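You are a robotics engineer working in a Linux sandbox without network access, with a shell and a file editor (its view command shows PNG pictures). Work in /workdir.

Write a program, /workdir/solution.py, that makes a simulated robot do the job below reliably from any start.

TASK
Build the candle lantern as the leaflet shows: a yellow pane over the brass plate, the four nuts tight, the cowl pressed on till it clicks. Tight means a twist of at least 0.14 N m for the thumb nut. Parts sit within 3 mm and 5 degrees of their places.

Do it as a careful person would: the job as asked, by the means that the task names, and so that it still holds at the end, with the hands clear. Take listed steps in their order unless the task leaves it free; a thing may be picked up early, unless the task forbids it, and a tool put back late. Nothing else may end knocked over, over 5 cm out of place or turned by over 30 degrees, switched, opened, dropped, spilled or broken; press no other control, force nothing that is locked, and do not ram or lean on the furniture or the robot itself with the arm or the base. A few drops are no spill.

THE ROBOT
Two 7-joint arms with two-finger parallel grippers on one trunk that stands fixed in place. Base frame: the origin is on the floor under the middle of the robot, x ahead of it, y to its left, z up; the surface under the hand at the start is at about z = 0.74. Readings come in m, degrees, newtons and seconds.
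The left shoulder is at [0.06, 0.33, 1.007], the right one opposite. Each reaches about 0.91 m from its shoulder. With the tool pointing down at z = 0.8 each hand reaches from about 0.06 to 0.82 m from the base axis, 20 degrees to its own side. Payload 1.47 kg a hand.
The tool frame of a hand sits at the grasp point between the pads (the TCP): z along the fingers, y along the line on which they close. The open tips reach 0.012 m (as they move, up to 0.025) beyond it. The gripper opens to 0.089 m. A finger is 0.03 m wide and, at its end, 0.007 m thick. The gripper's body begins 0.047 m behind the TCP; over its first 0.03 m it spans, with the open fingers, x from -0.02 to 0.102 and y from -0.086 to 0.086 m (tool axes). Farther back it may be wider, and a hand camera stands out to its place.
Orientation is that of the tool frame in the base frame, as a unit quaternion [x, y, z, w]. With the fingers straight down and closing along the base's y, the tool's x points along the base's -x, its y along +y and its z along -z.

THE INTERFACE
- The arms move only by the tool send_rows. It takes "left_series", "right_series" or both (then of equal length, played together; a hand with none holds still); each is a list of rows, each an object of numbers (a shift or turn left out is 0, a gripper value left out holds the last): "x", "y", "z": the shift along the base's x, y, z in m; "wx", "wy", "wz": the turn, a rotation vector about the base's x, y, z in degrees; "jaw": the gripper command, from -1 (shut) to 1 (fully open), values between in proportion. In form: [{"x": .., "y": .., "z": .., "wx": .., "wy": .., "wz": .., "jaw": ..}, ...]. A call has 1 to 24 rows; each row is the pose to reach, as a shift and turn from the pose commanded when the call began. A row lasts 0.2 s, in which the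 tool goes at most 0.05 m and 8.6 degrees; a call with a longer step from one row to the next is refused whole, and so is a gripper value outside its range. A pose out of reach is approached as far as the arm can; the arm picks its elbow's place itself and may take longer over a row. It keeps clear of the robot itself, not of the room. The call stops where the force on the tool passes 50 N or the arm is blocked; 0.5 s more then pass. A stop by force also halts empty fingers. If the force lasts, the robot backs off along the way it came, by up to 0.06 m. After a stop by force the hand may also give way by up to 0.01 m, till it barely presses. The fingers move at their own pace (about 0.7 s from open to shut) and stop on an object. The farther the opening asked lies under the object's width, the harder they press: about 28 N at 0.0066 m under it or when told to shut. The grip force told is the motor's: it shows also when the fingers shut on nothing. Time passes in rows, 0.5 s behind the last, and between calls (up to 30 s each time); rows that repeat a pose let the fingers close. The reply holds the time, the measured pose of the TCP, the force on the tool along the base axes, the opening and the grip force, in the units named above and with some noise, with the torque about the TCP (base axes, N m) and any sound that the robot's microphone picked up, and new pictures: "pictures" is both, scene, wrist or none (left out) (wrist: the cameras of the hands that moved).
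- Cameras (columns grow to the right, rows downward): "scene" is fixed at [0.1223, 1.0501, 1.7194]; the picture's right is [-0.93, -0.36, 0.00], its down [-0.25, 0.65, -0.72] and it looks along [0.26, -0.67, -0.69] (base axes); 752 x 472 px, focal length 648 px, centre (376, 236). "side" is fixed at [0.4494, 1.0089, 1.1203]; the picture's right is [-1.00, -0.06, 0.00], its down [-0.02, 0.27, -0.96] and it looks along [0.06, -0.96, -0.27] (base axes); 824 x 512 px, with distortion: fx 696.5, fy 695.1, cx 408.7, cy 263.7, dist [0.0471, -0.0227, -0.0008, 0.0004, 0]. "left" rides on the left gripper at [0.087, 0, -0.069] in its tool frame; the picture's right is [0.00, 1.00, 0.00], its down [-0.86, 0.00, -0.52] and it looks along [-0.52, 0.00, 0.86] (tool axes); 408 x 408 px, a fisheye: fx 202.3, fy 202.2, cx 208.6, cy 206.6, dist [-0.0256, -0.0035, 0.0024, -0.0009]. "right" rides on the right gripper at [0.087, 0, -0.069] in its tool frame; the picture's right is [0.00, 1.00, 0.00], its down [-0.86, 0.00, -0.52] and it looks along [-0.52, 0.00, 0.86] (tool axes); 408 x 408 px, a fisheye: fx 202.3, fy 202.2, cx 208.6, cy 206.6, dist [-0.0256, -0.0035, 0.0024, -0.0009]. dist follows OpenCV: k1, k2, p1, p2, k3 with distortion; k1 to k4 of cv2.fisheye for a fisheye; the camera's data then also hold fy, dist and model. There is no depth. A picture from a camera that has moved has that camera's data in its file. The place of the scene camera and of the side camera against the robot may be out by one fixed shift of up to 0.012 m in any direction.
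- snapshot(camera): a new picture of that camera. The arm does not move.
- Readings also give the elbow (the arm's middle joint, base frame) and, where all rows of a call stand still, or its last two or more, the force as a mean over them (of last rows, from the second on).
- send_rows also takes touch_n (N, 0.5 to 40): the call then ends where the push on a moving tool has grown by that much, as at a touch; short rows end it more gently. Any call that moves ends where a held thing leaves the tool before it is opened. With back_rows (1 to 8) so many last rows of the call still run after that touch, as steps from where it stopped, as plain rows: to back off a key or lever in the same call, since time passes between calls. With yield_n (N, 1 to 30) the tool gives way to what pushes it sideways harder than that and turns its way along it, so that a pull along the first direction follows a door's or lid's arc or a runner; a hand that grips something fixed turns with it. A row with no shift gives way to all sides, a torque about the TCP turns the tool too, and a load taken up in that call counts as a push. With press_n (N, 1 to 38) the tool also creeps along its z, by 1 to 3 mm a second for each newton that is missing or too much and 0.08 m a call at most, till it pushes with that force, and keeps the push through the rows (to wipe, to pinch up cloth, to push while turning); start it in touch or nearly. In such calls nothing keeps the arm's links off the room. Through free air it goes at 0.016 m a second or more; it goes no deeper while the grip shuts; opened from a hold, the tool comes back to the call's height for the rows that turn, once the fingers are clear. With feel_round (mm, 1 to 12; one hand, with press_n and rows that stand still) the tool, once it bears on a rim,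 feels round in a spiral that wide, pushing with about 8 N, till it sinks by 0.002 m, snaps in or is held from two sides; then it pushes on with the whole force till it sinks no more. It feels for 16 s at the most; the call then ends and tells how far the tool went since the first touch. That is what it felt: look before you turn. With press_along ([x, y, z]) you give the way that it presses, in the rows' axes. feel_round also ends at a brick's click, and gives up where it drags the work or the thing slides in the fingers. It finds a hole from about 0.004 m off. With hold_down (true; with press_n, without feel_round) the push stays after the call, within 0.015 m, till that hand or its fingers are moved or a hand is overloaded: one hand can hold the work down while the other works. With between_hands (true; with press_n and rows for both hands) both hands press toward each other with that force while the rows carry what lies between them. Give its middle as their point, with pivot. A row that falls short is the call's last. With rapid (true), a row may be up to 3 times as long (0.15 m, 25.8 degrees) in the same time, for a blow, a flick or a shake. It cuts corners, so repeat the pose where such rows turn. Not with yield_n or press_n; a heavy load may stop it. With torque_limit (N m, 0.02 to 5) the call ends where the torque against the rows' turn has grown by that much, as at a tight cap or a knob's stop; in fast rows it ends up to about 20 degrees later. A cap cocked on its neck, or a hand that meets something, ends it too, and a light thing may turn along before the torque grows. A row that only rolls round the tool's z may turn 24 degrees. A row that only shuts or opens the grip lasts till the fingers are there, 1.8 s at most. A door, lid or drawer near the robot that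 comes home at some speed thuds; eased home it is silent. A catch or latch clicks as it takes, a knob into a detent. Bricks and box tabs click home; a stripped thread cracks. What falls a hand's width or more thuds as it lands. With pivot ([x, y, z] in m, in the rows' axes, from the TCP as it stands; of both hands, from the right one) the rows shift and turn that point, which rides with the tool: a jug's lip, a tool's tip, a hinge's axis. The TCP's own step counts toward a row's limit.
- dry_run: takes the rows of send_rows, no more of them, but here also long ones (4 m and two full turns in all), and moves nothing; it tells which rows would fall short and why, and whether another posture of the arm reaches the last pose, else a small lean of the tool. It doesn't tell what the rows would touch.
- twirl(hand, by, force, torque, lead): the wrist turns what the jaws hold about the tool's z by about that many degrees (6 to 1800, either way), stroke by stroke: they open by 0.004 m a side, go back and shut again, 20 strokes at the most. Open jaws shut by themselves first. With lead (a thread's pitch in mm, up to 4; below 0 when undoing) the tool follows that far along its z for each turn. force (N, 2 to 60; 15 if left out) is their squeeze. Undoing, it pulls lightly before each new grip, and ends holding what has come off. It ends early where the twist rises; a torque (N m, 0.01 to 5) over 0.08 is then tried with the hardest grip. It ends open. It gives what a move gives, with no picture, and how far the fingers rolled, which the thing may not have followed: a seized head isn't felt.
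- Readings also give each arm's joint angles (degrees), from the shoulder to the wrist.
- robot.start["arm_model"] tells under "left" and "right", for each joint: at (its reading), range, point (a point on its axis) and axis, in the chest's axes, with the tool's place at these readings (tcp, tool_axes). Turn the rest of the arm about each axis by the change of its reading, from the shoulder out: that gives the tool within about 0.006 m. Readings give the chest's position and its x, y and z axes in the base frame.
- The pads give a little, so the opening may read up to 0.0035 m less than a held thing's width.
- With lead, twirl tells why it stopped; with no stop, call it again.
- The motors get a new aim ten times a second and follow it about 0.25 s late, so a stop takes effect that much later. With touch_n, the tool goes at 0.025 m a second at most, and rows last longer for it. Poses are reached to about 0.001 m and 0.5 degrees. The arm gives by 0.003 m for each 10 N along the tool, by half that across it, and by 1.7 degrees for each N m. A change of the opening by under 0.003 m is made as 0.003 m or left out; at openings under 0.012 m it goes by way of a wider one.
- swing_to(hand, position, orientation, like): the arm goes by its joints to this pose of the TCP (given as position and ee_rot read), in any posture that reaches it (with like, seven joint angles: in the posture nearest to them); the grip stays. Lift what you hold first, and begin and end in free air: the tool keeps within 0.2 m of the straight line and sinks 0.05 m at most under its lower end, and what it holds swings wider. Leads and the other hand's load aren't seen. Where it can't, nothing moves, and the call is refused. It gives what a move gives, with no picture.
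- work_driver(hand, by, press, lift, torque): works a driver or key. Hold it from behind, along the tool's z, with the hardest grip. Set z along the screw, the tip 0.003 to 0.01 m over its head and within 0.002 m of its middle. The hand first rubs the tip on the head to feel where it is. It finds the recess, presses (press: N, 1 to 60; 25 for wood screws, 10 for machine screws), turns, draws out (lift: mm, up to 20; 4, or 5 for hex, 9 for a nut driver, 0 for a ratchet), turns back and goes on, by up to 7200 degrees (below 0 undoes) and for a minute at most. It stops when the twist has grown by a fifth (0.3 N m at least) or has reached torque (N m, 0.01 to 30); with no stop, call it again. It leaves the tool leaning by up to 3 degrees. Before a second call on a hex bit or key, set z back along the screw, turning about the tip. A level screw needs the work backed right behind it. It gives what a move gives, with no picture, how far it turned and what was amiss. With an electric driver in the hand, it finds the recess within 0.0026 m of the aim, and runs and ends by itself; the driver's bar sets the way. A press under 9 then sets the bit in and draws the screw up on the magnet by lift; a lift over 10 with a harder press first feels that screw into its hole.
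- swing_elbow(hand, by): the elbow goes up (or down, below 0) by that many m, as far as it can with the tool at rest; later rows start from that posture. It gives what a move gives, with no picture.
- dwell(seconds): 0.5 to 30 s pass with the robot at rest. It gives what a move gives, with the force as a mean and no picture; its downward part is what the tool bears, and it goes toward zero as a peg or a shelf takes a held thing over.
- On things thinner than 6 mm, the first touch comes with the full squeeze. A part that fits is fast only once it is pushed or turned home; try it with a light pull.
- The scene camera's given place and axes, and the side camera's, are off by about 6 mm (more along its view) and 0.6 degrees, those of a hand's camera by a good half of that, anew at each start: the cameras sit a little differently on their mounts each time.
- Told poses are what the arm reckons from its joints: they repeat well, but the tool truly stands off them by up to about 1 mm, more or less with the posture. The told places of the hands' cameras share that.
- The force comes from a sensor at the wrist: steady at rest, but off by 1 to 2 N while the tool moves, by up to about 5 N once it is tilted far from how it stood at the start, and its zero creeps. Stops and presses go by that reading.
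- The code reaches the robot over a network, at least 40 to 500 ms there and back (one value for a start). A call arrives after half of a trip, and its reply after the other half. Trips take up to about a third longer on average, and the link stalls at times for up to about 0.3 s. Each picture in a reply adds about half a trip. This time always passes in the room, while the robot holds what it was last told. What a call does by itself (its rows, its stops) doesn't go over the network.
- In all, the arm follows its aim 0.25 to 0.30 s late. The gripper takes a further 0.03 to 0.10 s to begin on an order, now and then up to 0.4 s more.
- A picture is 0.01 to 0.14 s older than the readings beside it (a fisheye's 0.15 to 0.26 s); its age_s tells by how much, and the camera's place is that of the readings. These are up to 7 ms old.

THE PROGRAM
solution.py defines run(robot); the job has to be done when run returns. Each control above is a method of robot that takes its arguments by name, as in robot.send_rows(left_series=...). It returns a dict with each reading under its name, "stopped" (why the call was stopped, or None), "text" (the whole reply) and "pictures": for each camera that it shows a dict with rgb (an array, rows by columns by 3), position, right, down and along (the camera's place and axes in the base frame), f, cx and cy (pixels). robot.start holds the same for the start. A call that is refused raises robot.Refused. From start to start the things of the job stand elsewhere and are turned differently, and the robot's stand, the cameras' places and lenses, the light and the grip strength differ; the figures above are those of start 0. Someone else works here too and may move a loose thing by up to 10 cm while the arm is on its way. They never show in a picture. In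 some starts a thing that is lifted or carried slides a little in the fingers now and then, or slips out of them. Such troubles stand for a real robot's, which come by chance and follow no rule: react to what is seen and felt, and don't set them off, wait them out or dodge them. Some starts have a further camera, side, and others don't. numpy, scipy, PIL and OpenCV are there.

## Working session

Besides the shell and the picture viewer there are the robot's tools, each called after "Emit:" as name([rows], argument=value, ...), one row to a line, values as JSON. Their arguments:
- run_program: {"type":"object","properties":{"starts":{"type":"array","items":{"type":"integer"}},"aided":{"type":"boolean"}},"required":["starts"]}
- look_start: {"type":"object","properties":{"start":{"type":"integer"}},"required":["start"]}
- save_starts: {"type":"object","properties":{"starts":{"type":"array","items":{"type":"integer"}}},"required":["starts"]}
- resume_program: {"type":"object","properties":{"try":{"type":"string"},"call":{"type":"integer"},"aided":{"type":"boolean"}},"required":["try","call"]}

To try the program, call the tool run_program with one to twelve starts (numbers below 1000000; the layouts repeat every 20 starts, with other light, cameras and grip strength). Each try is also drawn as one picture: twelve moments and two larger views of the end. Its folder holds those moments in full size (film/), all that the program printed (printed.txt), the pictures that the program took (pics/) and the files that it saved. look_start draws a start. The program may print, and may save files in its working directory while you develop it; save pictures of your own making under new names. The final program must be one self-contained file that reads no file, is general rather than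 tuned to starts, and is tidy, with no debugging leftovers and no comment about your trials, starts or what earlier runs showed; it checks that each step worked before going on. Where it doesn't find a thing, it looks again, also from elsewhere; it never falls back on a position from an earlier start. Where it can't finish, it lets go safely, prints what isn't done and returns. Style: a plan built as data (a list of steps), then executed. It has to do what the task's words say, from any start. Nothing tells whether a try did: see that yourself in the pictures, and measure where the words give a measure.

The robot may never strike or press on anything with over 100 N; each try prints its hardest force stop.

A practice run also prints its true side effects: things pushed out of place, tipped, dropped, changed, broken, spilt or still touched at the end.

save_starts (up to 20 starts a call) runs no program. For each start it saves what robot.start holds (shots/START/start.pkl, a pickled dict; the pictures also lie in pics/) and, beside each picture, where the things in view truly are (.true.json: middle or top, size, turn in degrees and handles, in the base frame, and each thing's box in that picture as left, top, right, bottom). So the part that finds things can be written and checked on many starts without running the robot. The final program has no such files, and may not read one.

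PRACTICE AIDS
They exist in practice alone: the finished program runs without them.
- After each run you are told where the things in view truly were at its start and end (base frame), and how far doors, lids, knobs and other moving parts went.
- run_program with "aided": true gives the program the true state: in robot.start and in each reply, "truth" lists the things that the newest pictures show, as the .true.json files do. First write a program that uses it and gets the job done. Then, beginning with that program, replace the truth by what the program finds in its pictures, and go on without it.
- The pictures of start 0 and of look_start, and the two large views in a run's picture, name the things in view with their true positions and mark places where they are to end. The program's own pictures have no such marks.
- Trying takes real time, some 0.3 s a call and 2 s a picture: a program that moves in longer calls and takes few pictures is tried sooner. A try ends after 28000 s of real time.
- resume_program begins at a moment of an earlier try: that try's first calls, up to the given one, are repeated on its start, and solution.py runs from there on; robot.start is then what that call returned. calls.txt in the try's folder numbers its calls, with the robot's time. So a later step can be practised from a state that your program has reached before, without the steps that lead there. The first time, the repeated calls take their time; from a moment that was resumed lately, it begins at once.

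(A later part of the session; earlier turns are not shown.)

Emit:
run_program(starts=[78,79,80,81,82,83,84,85,86,87])

```text
start 78: the program ran to its end; ended at 426 s after 191 calls; force stops 0; side effects: lantern post on the floor; lantern post on the floor; picture: runs/023_start78/film.png
truly, at the start (base frame, m): lantern base middle [0.4, 0.136, 0.802], turned -17.0 degrees; candle dish middle [0.412, -0.06, 0.748], turned 176.0 degrees; stub candle middle [0.677, 0.178, 0.762], turned -150.0 degrees; grooved post middle [0.336, 0.406, 0.795], turned -75.0 degrees; yellow pane middle [0.439, 0.369, 0.791], turned -93.0 degrees; grooved post middle [0.35, 0.358, 0.795], turned 105.0 degrees; teal pane middle [0.474, 0.367, 0.791], turned -93.0 degrees; grooved post middle [0.363, 0.31, 0.795], turned 15.0 degrees; yellow pane middle [0.543, 0.363, 0.791], turned -93.0 degrees; grooved post middle [0.376, 0.261, 0.795], turned -75.0 degrees; teal pane middle [0.509, 0.365, 0.791], turned -93.0 degrees; top frame middle [0.561, -0.064, 0.745], turned -13.0 degrees; copper hood middle [0.755, -0.239, 0.765], turned 101.0 degrees; thumb nut middle [0.412, -0.171, 0.747], turned -78.0 degrees; thumb nut middle [0.601, 0.192, 0.747], turned 163.0 degrees; thumb nut middle [0.514, 0.093, 0.747], turned -34.0 degrees
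truly, at the end (base frame, m): lantern base middle [0.399, 0.139, 0.802], turned -17.0 degrees; candle dish middle [0.399, 0.138, 0.761], turned -171.0 degrees; stub candle middle [0.4, 0.138, 0.779], turned -107.0 degrees; grooved post middle [0.105, 0.376, 0.01], turned 150.0 degrees; yellow pane middle [0.439, 0.369, 0.791], turned -93.0 degrees; grooved post middle [0.456, 0.169, 0.798], turned 164.0 degrees; teal pane middle [0.474, 0.367, 0.791], turned -93.0 degrees; grooved post middle [0.21, 0.109, 0.01], turned -49.0 degrees; yellow pane middle [0.543, 0.363, 0.791], turned -93.0 degrees; grooved post middle [0.369, 0.196, 0.798], turned -106.0 degrees; teal pane middle [0.509, 0.365, 0.791], turned -93.0 degrees; top frame middle [0.561, -0.064, 0.745], turned -13.0 degrees; copper hood middle [0.755, -0.239, 0.765], turned 101.0 degrees; thumb nut middle [0.412, -0.171, 0.747], turned -78.0 degrees; thumb nut middle [0.601, 0.192, 0.747], turned 163.0 degrees; thumb nut middle [0.514, 0.093, 0.747], turned -34.0 degrees
trouble: made drop of post
trouble: made drop of post
trouble: the post cannot be brought within reach
trouble: the post cannot be brought within reach
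trouble: the post cannot be brought within reach
trouble: the post cannot be brought within reach
trouble: the post cannot be brought within reach
trouble: the post cannot be brought within reach
trouble: the post cannot be brought within reach
Stopped, as the post cannot be brought within reach. Not done: post 3 over its rod
SLID 0 hops 6 calls 191 real 1120 cpu 312

start 79: the program ran to its end; ended at 641 s after 298 calls; force stops 0; side effects: none; picture: runs/023_start79/film.png
truly, at the start (base frame, m): lantern base middle [0.35, 0.043, 0.802], turned 2.0 degrees; candle dish middle [0.347, 0.195, 0.748], turned -11.0 degrees; stub candle middle [0.476, -0.179, 0.762], turned 57.0 degrees; grooved post middle [0.323, 0.47, 0.795], turned -75.0 degrees; yellow pane middle [0.466, 0.316, 0.791], turned -125.0 degrees; grooved post middle [0.336, 0.422, 0.795], turned 105.0 degrees; teal pane middle [0.495, 0.296, 0.791], turned -125.0 degrees; grooved post middle [0.348, 0.373, 0.795], turned 15.0 degrees; yellow pane middle [0.552, 0.255, 0.791], turned -125.0 degrees; grooved post middle [0.361, 0.325, 0.795], turned -75.0 degrees; teal pane middle [0.523, 0.276, 0.791], turned -125.0 degrees; top frame middle [0.572, 0.01, 0.745], turned -74.0 degrees; copper hood middle [0.445, -0.353, 0.765], turned -166.0 degrees; thumb nut middle [0.323, -0.225, 0.747], turned -39.0 degrees; thumb nut middle [0.355, -0.169, 0.747], turned -61.0 degrees; thumb nut middle [0.398, -0.089, 0.747], turned -41.0 degrees
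truly, at the end (base frame, m): lantern base middle [0.346, 0.044, 0.802], turned 1.0 degrees; candle dish middle [0.346, 0.043, 0.761], turned -39.0 degrees; stub candle middle [0.347, 0.043, 0.779], turned 118.0 degrees; grooved post middle [0.392, 0.09, 0.798], turned -179.0 degrees; yellow pane middle [0.466, 0.316, 0.791], turned -125.0 degrees; grooved post middle [0.301, -0.002, 0.798], turned 92.0 degrees; teal pane middle [0.495, 0.296, 0.791], turned -125.0 degrees; grooved post middle [0.127, 0.118, 0.056], turned -151.0 degrees; yellow pane middle [0.552, 0.255, 0.791], turned -125.0 degrees; grooved post middle [0.3, 0.09, 0.798], turned -89.0 degrees; teal pane middle [0.523, 0.276, 0.791], turned -125.0 degrees; top frame middle [0.572, 0.01, 0.745], turned -74.0 degrees; copper hood middle [0.445, -0.353, 0.765], turned -166.0 degrees; thumb nut middle [0.323, -0.225, 0.747], turned -39.0 degrees; thumb nut middle [0.355, -0.169, 0.747], turned -61.0 degrees; thumb nut middle [0.398, -0.089, 0.747], turned -41.0 degrees
trouble: made drop of post
trouble: the post is not where it was
trouble: the post slipped out of the fingers
trouble: the post cannot be brought within reach
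trouble: the post cannot be brought within reach
trouble: the post cannot be brought within reach
trouble: the post cannot be brought within reach
trouble: the post cannot be brought within reach
trouble: the post cannot be brought within reach
trouble: the post cannot be brought within reach
trouble: the post cannot be brought within reach
Stopped, as the post cannot be brought within reach. Not done: post 4 over its rod
SLID 2 hops 8 calls 298 real 1363 cpu 433

start 80: the program ran to its end; ended at 2386 s after 1097 calls; force stops 0; side effects: none; picture: runs/023_start80/film.png
truly, at the start (base frame, m): lantern base middle [0.506, 0.211, 0.802], turned -80.0 degrees; candle dish middle [0.318, 0.106, 0.748], turned 151.0 degrees; stub candle middle [0.363, 0.032, 0.762], turned 137.0 degrees; grooved post middle [0.336, 0.442, 0.795], turned -72.0 degrees; yellow pane middle [0.452, 0.389, 0.791], turned -94.0 degrees; grooved post middle [0.352, 0.395, 0.795], turned 108.0 degrees; teal pane middle [0.487, 0.387, 0.791], turned -94.0 degrees; grooved post middle [0.367, 0.347, 0.795], turned 18.0 degrees; yellow pane middle [0.557, 0.382, 0.791], turned -94.0 degrees; grooved post middle [0.383, 0.3, 0.795], turned -72.0 degrees; teal pane middle [0.522, 0.384, 0.791], turned -94.0 degrees; top frame middle [0.596, -0.027, 0.745], turned -164.0 degrees; copper hood middle [0.346, -0.211, 0.765], turned 93.0 degrees; thumb nut middle [0.564, -0.146, 0.747], turned 83.0 degrees; thumb nut middle [0.56, -0.218, 0.747], turned -64.0 degrees; thumb nut middle [0.451, 0.039, 0.747], turned -175.0 degrees
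truly, at the end (base frame, m): lantern base middle [0.508, 0.207, 0.802], turned -83.0 degrees; candle dish middle [0.508, 0.207, 0.761], turned -172.0 degrees; stub candle middle [0.508, 0.207, 0.779], turned 174.0 degrees; grooved post middle [0.548, 0.258, 0.798], turned -83.0 degrees; yellow pane middle [0.554, 0.212, 0.799], turned -82.0 degrees; grooved post middle [0.56, 0.167, 0.798], turned 97.0 degrees; teal pane middle [0.502, 0.252, 0.799], turned -173.0 degrees; grooved post middle [0.468, 0.155, 0.798], turned 98.0 degrees; yellow pane middle [0.462, 0.201, 0.799], turned 97.0 degrees; grooved post middle [0.457, 0.247, 0.798], turned -82.0 degrees; teal pane middle [0.514, 0.162, 0.799], turned -173.0 degrees; top frame middle [0.509, 0.207, 0.848], turned -83.0 degrees; copper hood middle [0.509, 0.206, 0.871], turned 97.0 degrees; thumb nut middle [0.56, 0.167, 0.86], turned 29.0 degrees; thumb nut middle [0.468, 0.156, 0.86], turned -29.0 degrees; thumb nut middle [0.457, 0.247, 0.86], turned -138.0 degrees
trouble: made drop of post
trouble: made drop of post
trouble: made drop of yellow pane
trouble: the yellow pane is not where it was
SLID 0 hops 30 calls 1097 real 1844 cpu 180

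start 81: the program ran to its end; ended at 4166 s after 1832 calls; force stops 0; side effects: lantern pane on the floor; picture: runs/023_start81/film.png
truly, at the start (base frame, m): lantern base middle [0.718, 0.059, 0.802], turned -64.0 degrees; candle dish middle [0.495, 0.025, 0.748], turned 112.0 degrees; stub candle middle [0.672, -0.319, 0.762], turned -106.0 degrees; grooved post middle [0.472, 0.363, 0.795], turned -79.0 degrees; yellow pane middle [0.604, 0.236, 0.791], turned -103.0 degrees; grooved post middle [0.482, 0.314, 0.795], turned 101.0 degrees; teal pane middle [0.638, 0.227, 0.791], turned -103.0 degrees; grooved post middle [0.492, 0.265, 0.795], turned 11.0 degrees; yellow pane middle [0.706, 0.211, 0.791], turned -103.0 degrees; grooved post middle [0.502, 0.216, 0.795], turned -79.0 degrees; teal pane middle [0.672, 0.219, 0.791], turned -103.0 degrees; top frame middle [0.665, -0.138, 0.745], turned -67.0 degrees; copper hood middle [0.487, -0.335, 0.765], turned -110.0 degrees; thumb nut middle [0.474, -0.204, 0.747], turned -60.0 degrees; thumb nut middle [0.534, -0.122, 0.747], turned 23.0 degrees; thumb nut middle [0.428, 0.153, 0.747], turned -54.0 degrees
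truly, at the end (base frame, m): lantern base middle [0.593, 0.09, 0.802], turned -66.0 degrees; candle dish middle [0.593, 0.09, 0.761], turned 107.0 degrees; stub candle middle [0.593, 0.09, 0.779], turned -82.0 degrees; grooved post middle [0.531, 0.113, 0.798], turned -66.0 degrees; yellow pane middle [0.55, 0.071, 0.799], turned -66.0 degrees; grooved post middle [0.653, 0.066, 0.798], turned 113.0 degrees; teal pane middle [0.049, -0.735, 0.001], turned 25.0 degrees; grooved post middle [0.569, 0.029, 0.798], turned 25.0 degrees; yellow pane middle [0.635, 0.108, 0.799], turned 114.0 degrees; grooved post middle [0.616, 0.15, 0.798], turned -154.0 degrees; teal pane middle [0.611, 0.048, 0.799], turned -156.0 degrees; top frame middle [0.592, 0.09, 0.848], turned -66.0 degrees; copper hood middle [0.487, -0.335, 0.765], turned -110.0 degrees; thumb nut middle [0.532, 0.113, 0.86], turned -58.0 degrees; thumb nut middle [0.653, 0.066, 0.86], turned 16.0 degrees; thumb nut middle [0.569, 0.029, 0.86], turned -63.0 degrees
trouble: made drop of post
trouble: the post is not where it was
trouble: made drop of post
trouble: made drop of yellow pane
trouble: made drop of teal pane
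trouble: the teal pane slipped out of the fingers
trouble: no teal pane is to be found
trouble: no teal pane is to be found
trouble: the frame is not where it was
trouble: the right hand does not get to [ 0.78 -0.16  0.92]
trouble: the right hand does not get to [ 0.79 -0.24  0.92]
trouble: the right hand does not get to [ 0.77 -0.17  0.92]
trouble: the right hand does not get to [ 0.78 -0.24  0.92]
trouble: the right hand does not get to [ 0.76 -0.18  0.92]
trouble: the right hand does not get to [ 0.77 -0.23  0.92]
trouble: the right hand does not get to [ 0.76 -0.18  0.92]
trouble: the right hand does not get to [ 0.78 -0.17  0.92]
Stopped, as the right hand does not get to [ 0.78 -0.17  0.92]. Not done: nut 4 onto its rod
SLID 0 hops 20 calls 1832 real 3098 cpu 899

start 82: the program ran to its end; ended at 2151 s after 1076 calls; force stops 0; side effects: none; picture: runs/023_start82/film.png
truly, at the start (base frame, m): lantern base middle [0.457, 0.171, 0.802], turned 81.0 degrees; candle dish middle [0.316, 0.041, 0.748], turned -37.0 degrees; stub candle middle [0.433, -0.208, 0.762], turned 33.0 degrees; grooved post middle [0.288, 0.472, 0.795], turned -80.0 degrees; yellow pane middle [0.47, 0.319, 0.791], turned -53.0 degrees; grooved post middle [0.297, 0.422, 0.795], turned 100.0 degrees; teal pane middle [0.498, 0.34, 0.791], turned -53.0 degrees; grooved post middle [0.306, 0.373, 0.795], turned 10.0 degrees; yellow pane middle [0.554, 0.382, 0.791], turned -53.0 degrees; grooved post middle [0.315, 0.324, 0.795], turned -80.0 degrees; teal pane middle [0.526, 0.361, 0.791], turned -53.0 degrees; top frame middle [0.474, -0.03, 0.745], turned 10.0 degrees; copper hood middle [0.33, -0.319, 0.765], turned -51.0 degrees; thumb nut middle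 [0.28, -0.02, 0.747], turned -104.0 degrees; thumb nut middle [0.338, -0.142, 0.747], turned -121.0 degrees; thumb nut middle [0.64, -0.146, 0.747], turned 141.0 degrees
truly, at the end (base frame, m): lantern base middle [0.46, 0.169, 0.802], turned 80.0 degrees; candle dish middle [0.46, 0.169, 0.761], turned -46.0 degrees; stub candle middle [0.46, 0.169, 0.779], turned 142.0 degrees; grooved post middle [0.514, 0.205, 0.798], turned 170.0 degrees; yellow pane middle [0.506, 0.16, 0.799], turned -101.0 degrees; grooved post middle [0.497, 0.115, 0.798], turned 80.0 degrees; teal pane middle [0.452, 0.123, 0.799], turned -11.0 degrees; grooved post middle [0.423, 0.222, 0.798], turned -101.0 degrees; yellow pane middle [0.414, 0.176, 0.799], turned 80.0 degrees; grooved post middle [0.406, 0.132, 0.798], turned -10.0 degrees; teal pane middle [0.468, 0.214, 0.799], turned -10.0 degrees; top frame middle [0.46, 0.168, 0.848], turned 79.0 degrees; copper hood middle [0.33, -0.319, 0.765], turned -51.0 degrees; thumb nut middle [0.279, -0.02, 0.747], turned -105.0 degrees; thumb nut middle [0.278, -0.052, 0.747], turned -48.0 degrees; thumb nut middle [0.581, -0.082, 0.747], turned 92.0 degrees
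trouble: made drop of post
trouble: the left hand does not get to [0.22 0.39 0.8 ]
trouble: the post is not where it was
trouble: made drop of post
trouble: made drop of yellow pane
trouble: made drop of teal pane
trouble: made drop of nut
trouble: the right hand does not get to [ 0.59 -0.05  0.95]
trouble: the right hand does not get to [ 0.24 -0.02  0.92]
trouble: the right hand does not get to [ 0.28 -0.5   1.05]
trouble: the right hand does not get to [ 0.28 -0.5   1.05]
trouble: the right hand does not get to [ 0.24 -0.05  0.92]
trouble: the right hand does not get to [ 0.24 -0.04  0.92]
trouble: the right hand does not get to [ 0.28 -0.5   1.05]
trouble: the right hand does not get to [ 0.24 -0.01  0.92]
Stopped, as the right hand does not get to [ 0.24 -0.01  0.92]. Not done: nut 2 onto its rod
Traceback (most recent call last):
  File "solution.py", line 2217, in run
    try: _run(REC)
         ~~~~^^^^^
  File "solution.py", line 2148, in run
    builder.park(hand)
    ~~~~~~~~~~~~^^^^^^
  File "solution.py", line 1333, in park
    self.cross(hand, goal)
    ~~~~~~~~~~^^^^^^^^^^^^
  File "solution.py", line 1328, in cross
    hand.move(goal, jaw=jaw, aloft=True)
    ~~~~~~~~~^^^^^^^^^^^^^^^^^^^^^^^^^^^
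  File "solution.py", line 1160, in move
    raise OutOfReach(f"the {self.name} hand does not get to {np.round(goal[:3, 3], 3)}")
<run_path>.OutOfReach: the right hand does not get to [ 0.28 -0.5   1.05]

SLID 1 hops 26 calls 1076 real 1705 cpu 234

start 83: the program ran to its end; ended at 900 s after 400 calls; force stops 0; side effects: none; picture: runs/023_start83/film.png
truly, at the start (base frame, m): lantern base middle [0.595, 0.031, 0.802], turned 121.0 degrees; candle dish middle [0.368, -0.044, 0.748], turned 125.0 degrees; stub candle middle [0.431, -0.122, 0.762], turned -28.0 degrees; grooved post middle [0.366, 0.27, 0.795], turned -76.0 degrees; yellow pane middle [0.482, 0.219, 0.791], turned -101.0 degrees; grooved post middle [0.379, 0.221, 0.795], turned 104.0 degrees; teal pane middle [0.516, 0.212, 0.791], turned -101.0 degrees; grooved post middle [0.391, 0.173, 0.795], turned 14.0 degrees; yellow pane middle [0.585, 0.198, 0.791], turned -101.0 degrees; grooved post middle [0.403, 0.124, 0.795], turned -76.0 degrees; teal pane middle [0.55, 0.205, 0.791], turned -101.0 degrees; top frame middle [0.55, -0.235, 0.745], turned -78.0 degrees; copper hood middle [0.345, -0.371, 0.765], turned -43.0 degrees; thumb nut middle [0.327, 0.023, 0.747], turned 42.0 degrees; thumb nut middle [0.366, -0.242, 0.747], turned -111.0 degrees; thumb nut middle [0.597, -0.108, 0.747], turned 150.0 degrees
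truly, at the end (base frame, m): lantern base middle [0.597, 0.028, 0.802], turned 120.0 degrees; candle dish middle [0.597, 0.029, 0.761], turned 125.0 degrees; stub candle middle [0.598, 0.029, 0.779], turned -27.0 degrees; grooved post middle [0.613, 0.092, 0.798], turned -150.0 degrees; yellow pane middle [0.637, 0.052, 0.799], turned -60.0 degrees; grooved post middle [0.579, -0.035, 0.798], turned 30.0 degrees; teal pane middle [0.574, 0.069, 0.799], turned 30.0 degrees; grooved post middle [0.534, 0.045, 0.798], turned -60.0 degrees; yellow pane middle [0.556, 0.005, 0.799], turned -60.0 degrees; grooved post middle [0.659, 0.012, 0.798], turned 121.0 degrees; teal pane middle [0.635, 0.178, 0.741], turned -12.0 degrees; top frame middle [0.55, -0.235, 0.745], turned -78.0 degrees; copper hood middle [0.345, -0.371, 0.765], turned -43.0 degrees; thumb nut middle [0.327, 0.023, 0.747], turned 42.0 degrees; thumb nut middle [0.366, -0.242, 0.747], turned -111.0 degrees; thumb nut middle [0.597, -0.108, 0.747], turned 150.0 degrees
trouble: made drop of post
trouble: made drop of teal pane
trouble: the teal pane cannot be brought within reach
trouble: the teal pane cannot be brought within reach
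trouble: the teal pane cannot be brought within reach
trouble: the teal pane cannot be brought within reach
trouble: the teal pane cannot be brought within reach
trouble: the teal pane cannot be brought within reach
trouble: the teal pane cannot be brought within reach
trouble: the teal pane cannot be brought within reach
Stopped, as the teal pane cannot be brought within reach. Not done: teal pane 2 into its grooves
SLID 0 hops 14 calls 400 real 1208 cpu 271

start 84: the program ran to its end; ended at 2516 s after 1268 calls; force stops 0; side effects: none; picture: runs/023_start84/film.png
truly, at the start (base frame, m): lantern base middle [0.688, 0.046, 0.802], turned 143.0 degrees; candle dish middle [0.362, 0.12, 0.748], turned -169.0 degrees; stub candle middle [0.453, 0.102, 0.762], turned -23.0 degrees; grooved post middle [0.429, 0.365, 0.795], turned -90.0 degrees; yellow pane middle [0.502, 0.258, 0.791], turned -107.0 degrees; grooved post middle [0.429, 0.315, 0.795], turned 90.0 degrees; teal pane middle [0.536, 0.248, 0.791], turned -107.0 degrees; grooved post middle [0.429, 0.265, 0.795], turned 0.0 degrees; yellow pane middle [0.603, 0.227, 0.791], turned -107.0 degrees; grooved post middle [0.429, 0.215, 0.795], turned -90.0 degrees; teal pane middle [0.569, 0.237, 0.791], turned -107.0 degrees; top frame middle [0.571, -0.132, 0.745], turned -100.0 degrees; copper hood middle [0.507, -0.395, 0.765], turned -89.0 degrees; thumb nut middle [0.388, -0.012, 0.747], turned -54.0 degrees; thumb nut middle [0.758, -0.272, 0.747], turned 152.0 degrees; thumb nut middle [0.486, -0.022, 0.747], turned 97.0 degrees
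truly, at the end (base frame, m): lantern base middle [0.611, 0.086, 0.802], turned 138.0 degrees; candle dish middle [0.611, 0.086, 0.761], turned 150.0 degrees; stub candle middle [0.611, 0.086, 0.779], turned -5.0 degrees; grooved post middle [0.676, 0.089, 0.798], turned 138.0 degrees; yellow pane middle [0.58, 0.053, 0.799], turned 137.0 degrees; grooved post middle [0.614, 0.022, 0.798], turned 48.0 degrees; teal pane middle [0.577, 0.117, 0.799], turned -132.0 degrees; grooved post middle [0.609, 0.151, 0.798], turned -132.0 degrees; yellow pane middle [0.642, 0.12, 0.799], turned 137.0 degrees; grooved post middle [0.547, 0.084, 0.798], turned 48.0 degrees; teal pane middle [0.645, 0.055, 0.799], turned -133.0 degrees; top frame middle [0.611, 0.086, 0.848], turned -42.0 degrees; copper hood middle [0.612, 0.086, 0.871], turned 48.0 degrees; thumb nut middle [0.676, 0.089, 0.86], turned -64.0 degrees; thumb nut middle [0.614, 0.021, 0.86], turned 144.0 degrees; thumb nut middle [0.546, 0.083, 0.86], turned -82.0 degrees
trouble: made drop of dish
trouble: made drop of post
trouble: made drop of yellow pane
trouble: made drop of nut
trouble: made drop of hood
SLID 0 hops 33 calls 1268 real 1873 cpu 203

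start 85: the program ran to its end; ended at 550 s after 196 calls; force stops 0; side effects: none; picture: runs/023_start85/film.png
truly, at the start (base frame, m): lantern base middle [0.477, 0.109, 0.802], turned 80.0 degrees; candle dish middle [0.303, -0.055, 0.748], turned -92.0 degrees; stub candle middle [0.598, -0.167, 0.762], turned 113.0 degrees; grooved post middle [0.356, 0.265, 0.795], turned -93.0 degrees; yellow pane middle [0.486, 0.277, 0.791], turned -76.0 degrees; grooved post middle [0.354, 0.215, 0.795], turned 87.0 degrees; teal pane middle [0.52, 0.285, 0.791], turned -76.0 degrees; grooved post middle [0.352, 0.165, 0.795], turned -3.0 degrees; yellow pane middle [0.588, 0.302, 0.791], turned -76.0 degrees; grooved post middle [0.349, 0.115, 0.795], turned -93.0 degrees; teal pane middle [0.554, 0.294, 0.791], turned -76.0 degrees; top frame middle [0.472, -0.08, 0.745], turned 57.0 degrees; copper hood middle [0.308, -0.176, 0.765], turned 79.0 degrees; thumb nut middle [0.573, -0.261, 0.747], turned -136.0 degrees; thumb nut middle [0.294, -0.305, 0.747], turned 45.0 degrees; thumb nut middle [0.309, 0.017, 0.747], turned -173.0 degrees
truly, at the end (base frame, m): lantern base middle [0.477, 0.109, 0.802], turned 80.0 degrees; candle dish middle [0.387, 0.128, 0.754], turned 174.0 degrees; stub candle middle [0.598, -0.167, 0.762], turned 113.0 degrees; grooved post middle [0.356, 0.265, 0.795], turned -93.0 degrees; yellow pane middle [0.486, 0.277, 0.791], turned -76.0 degrees; grooved post middle [0.353, 0.215, 0.795], turned 87.0 degrees; teal pane middle [0.52, 0.285, 0.791], turned -76.0 degrees; grooved post middle [0.351, 0.165, 0.795], turned -3.0 degrees; yellow pane middle [0.588, 0.302, 0.791], turned -76.0 degrees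; grooved post middle [0.349, 0.115, 0.795], turned -93.0 degrees; teal pane middle [0.554, 0.294, 0.791], turned -76.0 degrees; top frame middle [0.472, -0.08, 0.745], turned 57.0 degrees; copper hood middle [0.308, -0.176, 0.765], turned 79.0 degrees; thumb nut middle [0.573, -0.261, 0.747], turned -136.0 degrees; thumb nut middle [0.294, -0.305, 0.747], turned 45.0 degrees; thumb nut middle [0.309, 0.017, 0.747], turned -173.0 degrees
trouble: made drop of dish
trouble: the dish is not where it was
trouble: the dish is not where it was
trouble: the dish is not where it was
trouble: the dish is not where it was
trouble: the dish cannot be brought within reach
trouble: the dish cannot be brought within reach
trouble: the dish cannot be brought within reach
Stopped, as the dish cannot be brought within reach. Not done: the dish into the recess
SLID 0 hops 0 calls 196 real 1225 cpu 396

start 86: the program ran to its end; ended at 2338 s after 1048 calls; force stops 0; side effects: none; picture: runs/023_start86/film.png
truly, at the start (base frame, m): lantern base middle [0.585, 0.052, 0.802], turned -160.0 degrees; candle dish middle [0.343, -0.144, 0.748], turned -105.0 degrees; stub candle middle [0.638, -0.219, 0.762], turned -20.0 degrees; grooved post middle [0.378, 0.34, 0.795], turned -90.0 degrees; yellow pane middle [0.471, 0.204, 0.791], turned -68.0 degrees; grooved post middle [0.379, 0.29, 0.795], turned 90.0 degrees; teal pane middle [0.503, 0.217, 0.791], turned -68.0 degrees; grooved post middle [0.379, 0.24, 0.795], turned 0.0 degrees; yellow pane middle [0.568, 0.243, 0.791], turned -68.0 degrees; grooved post middle [0.379, 0.19, 0.795], turned -90.0 degrees; teal pane middle [0.535, 0.23, 0.791], turned -68.0 degrees; top frame middle [0.465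, -0.126, 0.745], turned -19.0 degrees; copper hood middle [0.489, -0.333, 0.765], turned -176.0 degrees; thumb nut middle [0.71, -0.018, 0.747], turned 139.0 degrees; thumb nut middle [0.409, -0.302, 0.747], turned -48.0 degrees; thumb nut middle [0.333, -0.058, 0.747], turned -174.0 degrees
truly, at the end (base frame, m): lantern base middle [0.588, 0.05, 0.802], turned -160.0 degrees; candle dish middle [0.587, 0.05, 0.761], turned -134.0 degrees; stub candle middle [0.587, 0.05, 0.779], turned 0.0 degrees; grooved post middle [0.529, 0.078, 0.798], turned -69.0 degrees; yellow pane middle [0.571, 0.094, 0.799], turned 20.0 degrees; grooved post middle [0.615, 0.109, 0.798], turned -160.0 degrees; teal pane middle [0.545, 0.035, 0.799], turned -70.0 degrees; grooved post middle [0.56, -0.008, 0.798], turned 19.0 degrees; yellow pane middle [0.603, 0.008, 0.799], turned 21.0 degrees; grooved post middle [0.646, 0.023, 0.798], turned 109.0 degrees; teal pane middle [0.631, 0.066, 0.799], turned -70.0 degrees; top frame middle [0.588, 0.051, 0.848], turned 20.0 degrees; copper hood middle [0.588, 0.051, 0.871], turned -70.0 degrees; thumb nut middle [0.647, 0.023, 0.86], turned 68.0 degrees; thumb nut middle [0.56, -0.009, 0.86], turned -29.0 degrees; thumb nut middle [0.615, 0.109, 0.86], turned 178.0 degrees
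trouble: made drop of dish
trouble: made drop of post
trouble: made drop of post
trouble: made drop of hood
SLID 0 hops 29 calls 1048 real 1711 cpu 161

start 87: the program ran to its end; ended at 2930 s after 1423 calls; force stops 0; side effects: none; picture: runs/023_start87/film.png
truly, at the start (base frame, m): lantern base middle [0.527, 0.12, 0.802], turned 88.0 degrees; candle dish middle [0.339, -0.022, 0.748], turned 70.0 degrees; stub candle middle [0.286, -0.255, 0.762], turned -165.0 degrees; grooved post middle [0.346, 0.296, 0.795], turned -104.0 degrees; yellow pane middle [0.418, 0.275, 0.791], turned -74.0 degrees; grooved post middle [0.334, 0.247, 0.795], turned 76.0 degrees; teal pane middle [0.452, 0.285, 0.791], turned -74.0 degrees; grooved post middle [0.322, 0.199, 0.795], turned -14.0 degrees; yellow pane middle [0.519, 0.304, 0.791], turned -74.0 degrees; grooved post middle [0.311, 0.15, 0.795], turned -104.0 degrees; teal pane middle [0.486, 0.294, 0.791], turned -74.0 degrees; top frame middle [0.521, -0.185, 0.745], turned -7.0 degrees; copper hood middle [0.593, -0.379, 0.765], turned 154.0 degrees; thumb nut middle [0.305, -0.451, 0.747], turned -127.0 degrees; thumb nut middle [0.464, -0.307, 0.747], turned -144.0 degrees; thumb nut middle [0.645, -0.167, 0.747], turned -109.0 degrees
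truly, at the end (base frame, m): lantern base middle [0.53, 0.116, 0.802], turned 84.0 degrees; candle dish middle [0.53, 0.115, 0.761], turned 94.0 degrees; stub candle middle [0.53, 0.115, 0.779], turned -111.0 degrees; grooved post middle [0.571, 0.065, 0.798], turned 84.0 degrees; yellow pane middle [0.576, 0.111, 0.799], turned -96.0 degrees; grooved post middle [0.48, 0.074, 0.798], turned -6.0 degrees; teal pane middle [0.525, 0.07, 0.799], turned -6.0 degrees; grooved post middle [0.489, 0.166, 0.798], turned -96.0 degrees; yellow pane middle [0.484, 0.12, 0.799], turned -95.0 degrees; grooved post middle [0.581, 0.157, 0.798], turned 175.0 degrees; teal pane middle [0.535, 0.161, 0.799], turned -6.0 degrees; top frame middle [0.53, 0.116, 0.848], turned -6.0 degrees; copper hood middle [0.531, 0.117, 0.871], turned 174.0 degrees; thumb nut middle [0.489, 0.166, 0.86], turned -106.0 degrees; thumb nut middle [0.571, 0.065, 0.86], turned -150.0 degrees; thumb nut middle [0.48, 0.075, 0.86], turned -62.0 degrees
trouble: made drop of post
trouble: made drop of yellow pane
trouble: made drop of teal pane
trouble: made drop of teal pane
trouble: made drop of nut
trouble: made drop of nut
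trouble: made drop of cowl
trouble: the cowl does not go in
trouble: the cowl slipped out of the fingers
SLID 9 hops 61 calls 1423 real 2184 cpu 270
```

```bash
cd /workdir; ls; ls dev src; wc -l src/*.py; cat dev/mk.py; cat dev/nt.sh
```

```text
dev
pics
runs
shots
solution.py
src
src_018
start0
dev:
a.png
a0.png
a1.png
b.png
c.png
colours.pkl
crop.py
dim.py
drop.py
ed.py
eng.py
explib.py
found_1.pkl
found_10.pkl
found_14.pkl
found_17.pkl
found_20.pkl
found_22.pkl
found_24.pkl
found_25.pkl
found_26.pkl
found_27.pkl
found_29.pkl
found_3.pkl
found_31.pkl
found_32.pkl
found_33.pkl
found_8.pkl
harness.py
jt.py
lay.py
lay2.py
leaf.png
lg.sh
mk.py
nt.sh
nuts.py
ortho.py
osheet.py
parts0.py
run0.py
run1.py
run2.py
run3.py
sc0.png
sc1.png
sc2.png
sc3.png
sc4.png
show.py
src_017
sum.py
t1.py
t10.py
t11.py
t12.py
t13.py
t14.py
t15.py
t16.py
t17.py
t18.py
t19.py
t2.py
t20.py
t21.py
t22.py
t23.py
t24.py
t25.py
t26.py
t27.py
t28.py
t3.py
t30.py
t31.py
t32.py
t33.py
t34.py
t35.py
t36.py
t37.py
t38.py
t39.py
t4.py
t40.py
t41.py
t5.py
t6.py
t7.py
t8.py
t9.py
v1.py
x1.py
x2.py
x3.py
x4.py
x5.py

src:
a_geometry.py
b_shapes.py
c_parts.py
d_vision.py
e_finder.py
e_hunt.py
f_hand.py
g_bench.py
h_builder.py
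i_plan.py
   106 src/a_geometry.py
   137 src/b_shapes.py
   226 src/c_parts.py
   251 src/d_vision.py
   208 src/e_finder.py
   101 src/e_hunt.py
   203 src/f_hand.py
   268 src/g_bench.py
   592 src/h_builder.py
    56 src/i_plan.py
  2148 total
"""mk.py body [run key]: build solution.py from src + dev/body, optionally resuming from a kept state"""
import sys,glob,pickle,base64
s=''.join(open(f).read() for f in sorted(glob.glob('/workdir/src/*.py')))
if sys.argv[1]!='-': s+=open(f'/workdir/dev/{sys.argv[1]}.py').read()
s+=open('/workdir/dev/harness.py').read()
if len(sys.argv)>2:
    d=glob.glob(f'/workdir/runs/{sys.argv[2]}*/')[0]; st=pickle.load(open(d+'states.pkl','rb'))[int(sys.argv[3])]; st['step']=int(sys.argv[3])
    s+=f"\nimport base64\nSTATE=_pk.loads(base64.b64decode({base64.b64encode(pickle.dumps(st))!r}))\n"; print('resume',d,'call',st['call'])
open('/workdir/solution.py','w').write(s); compile(s,'s','exec')
#!/bin/bash
# nt.sh RUN [pattern]: compact notes of each try
for d in /workdir/runs/$1*/; do echo "== $(basename $d)"; grep -E "${2:-NOTE|TROUBLE|DROP|gone|put down|heard th}" $d/dbg.txt | sed -E 's/yaw [-0-9.]+ n \[[^]]*\] //; s/([0-9]{2,})\.[0-9]*/\1/g; s/(\.[0-9]{2})[0-9]+/\1/g; s/NOTE //; s/TROUBLE OutOfReach the/OOR/; s/hand does not get to//; s/yellow pane/Y/; s/teal pane/T/; s/ +/ /g; s/\[ /[/g; s/ \]/]/g; s/sup //; s/[][]//g; s/heard //' | cut -c1-${W:-110} | tr '\n' '|'; echo; done
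```

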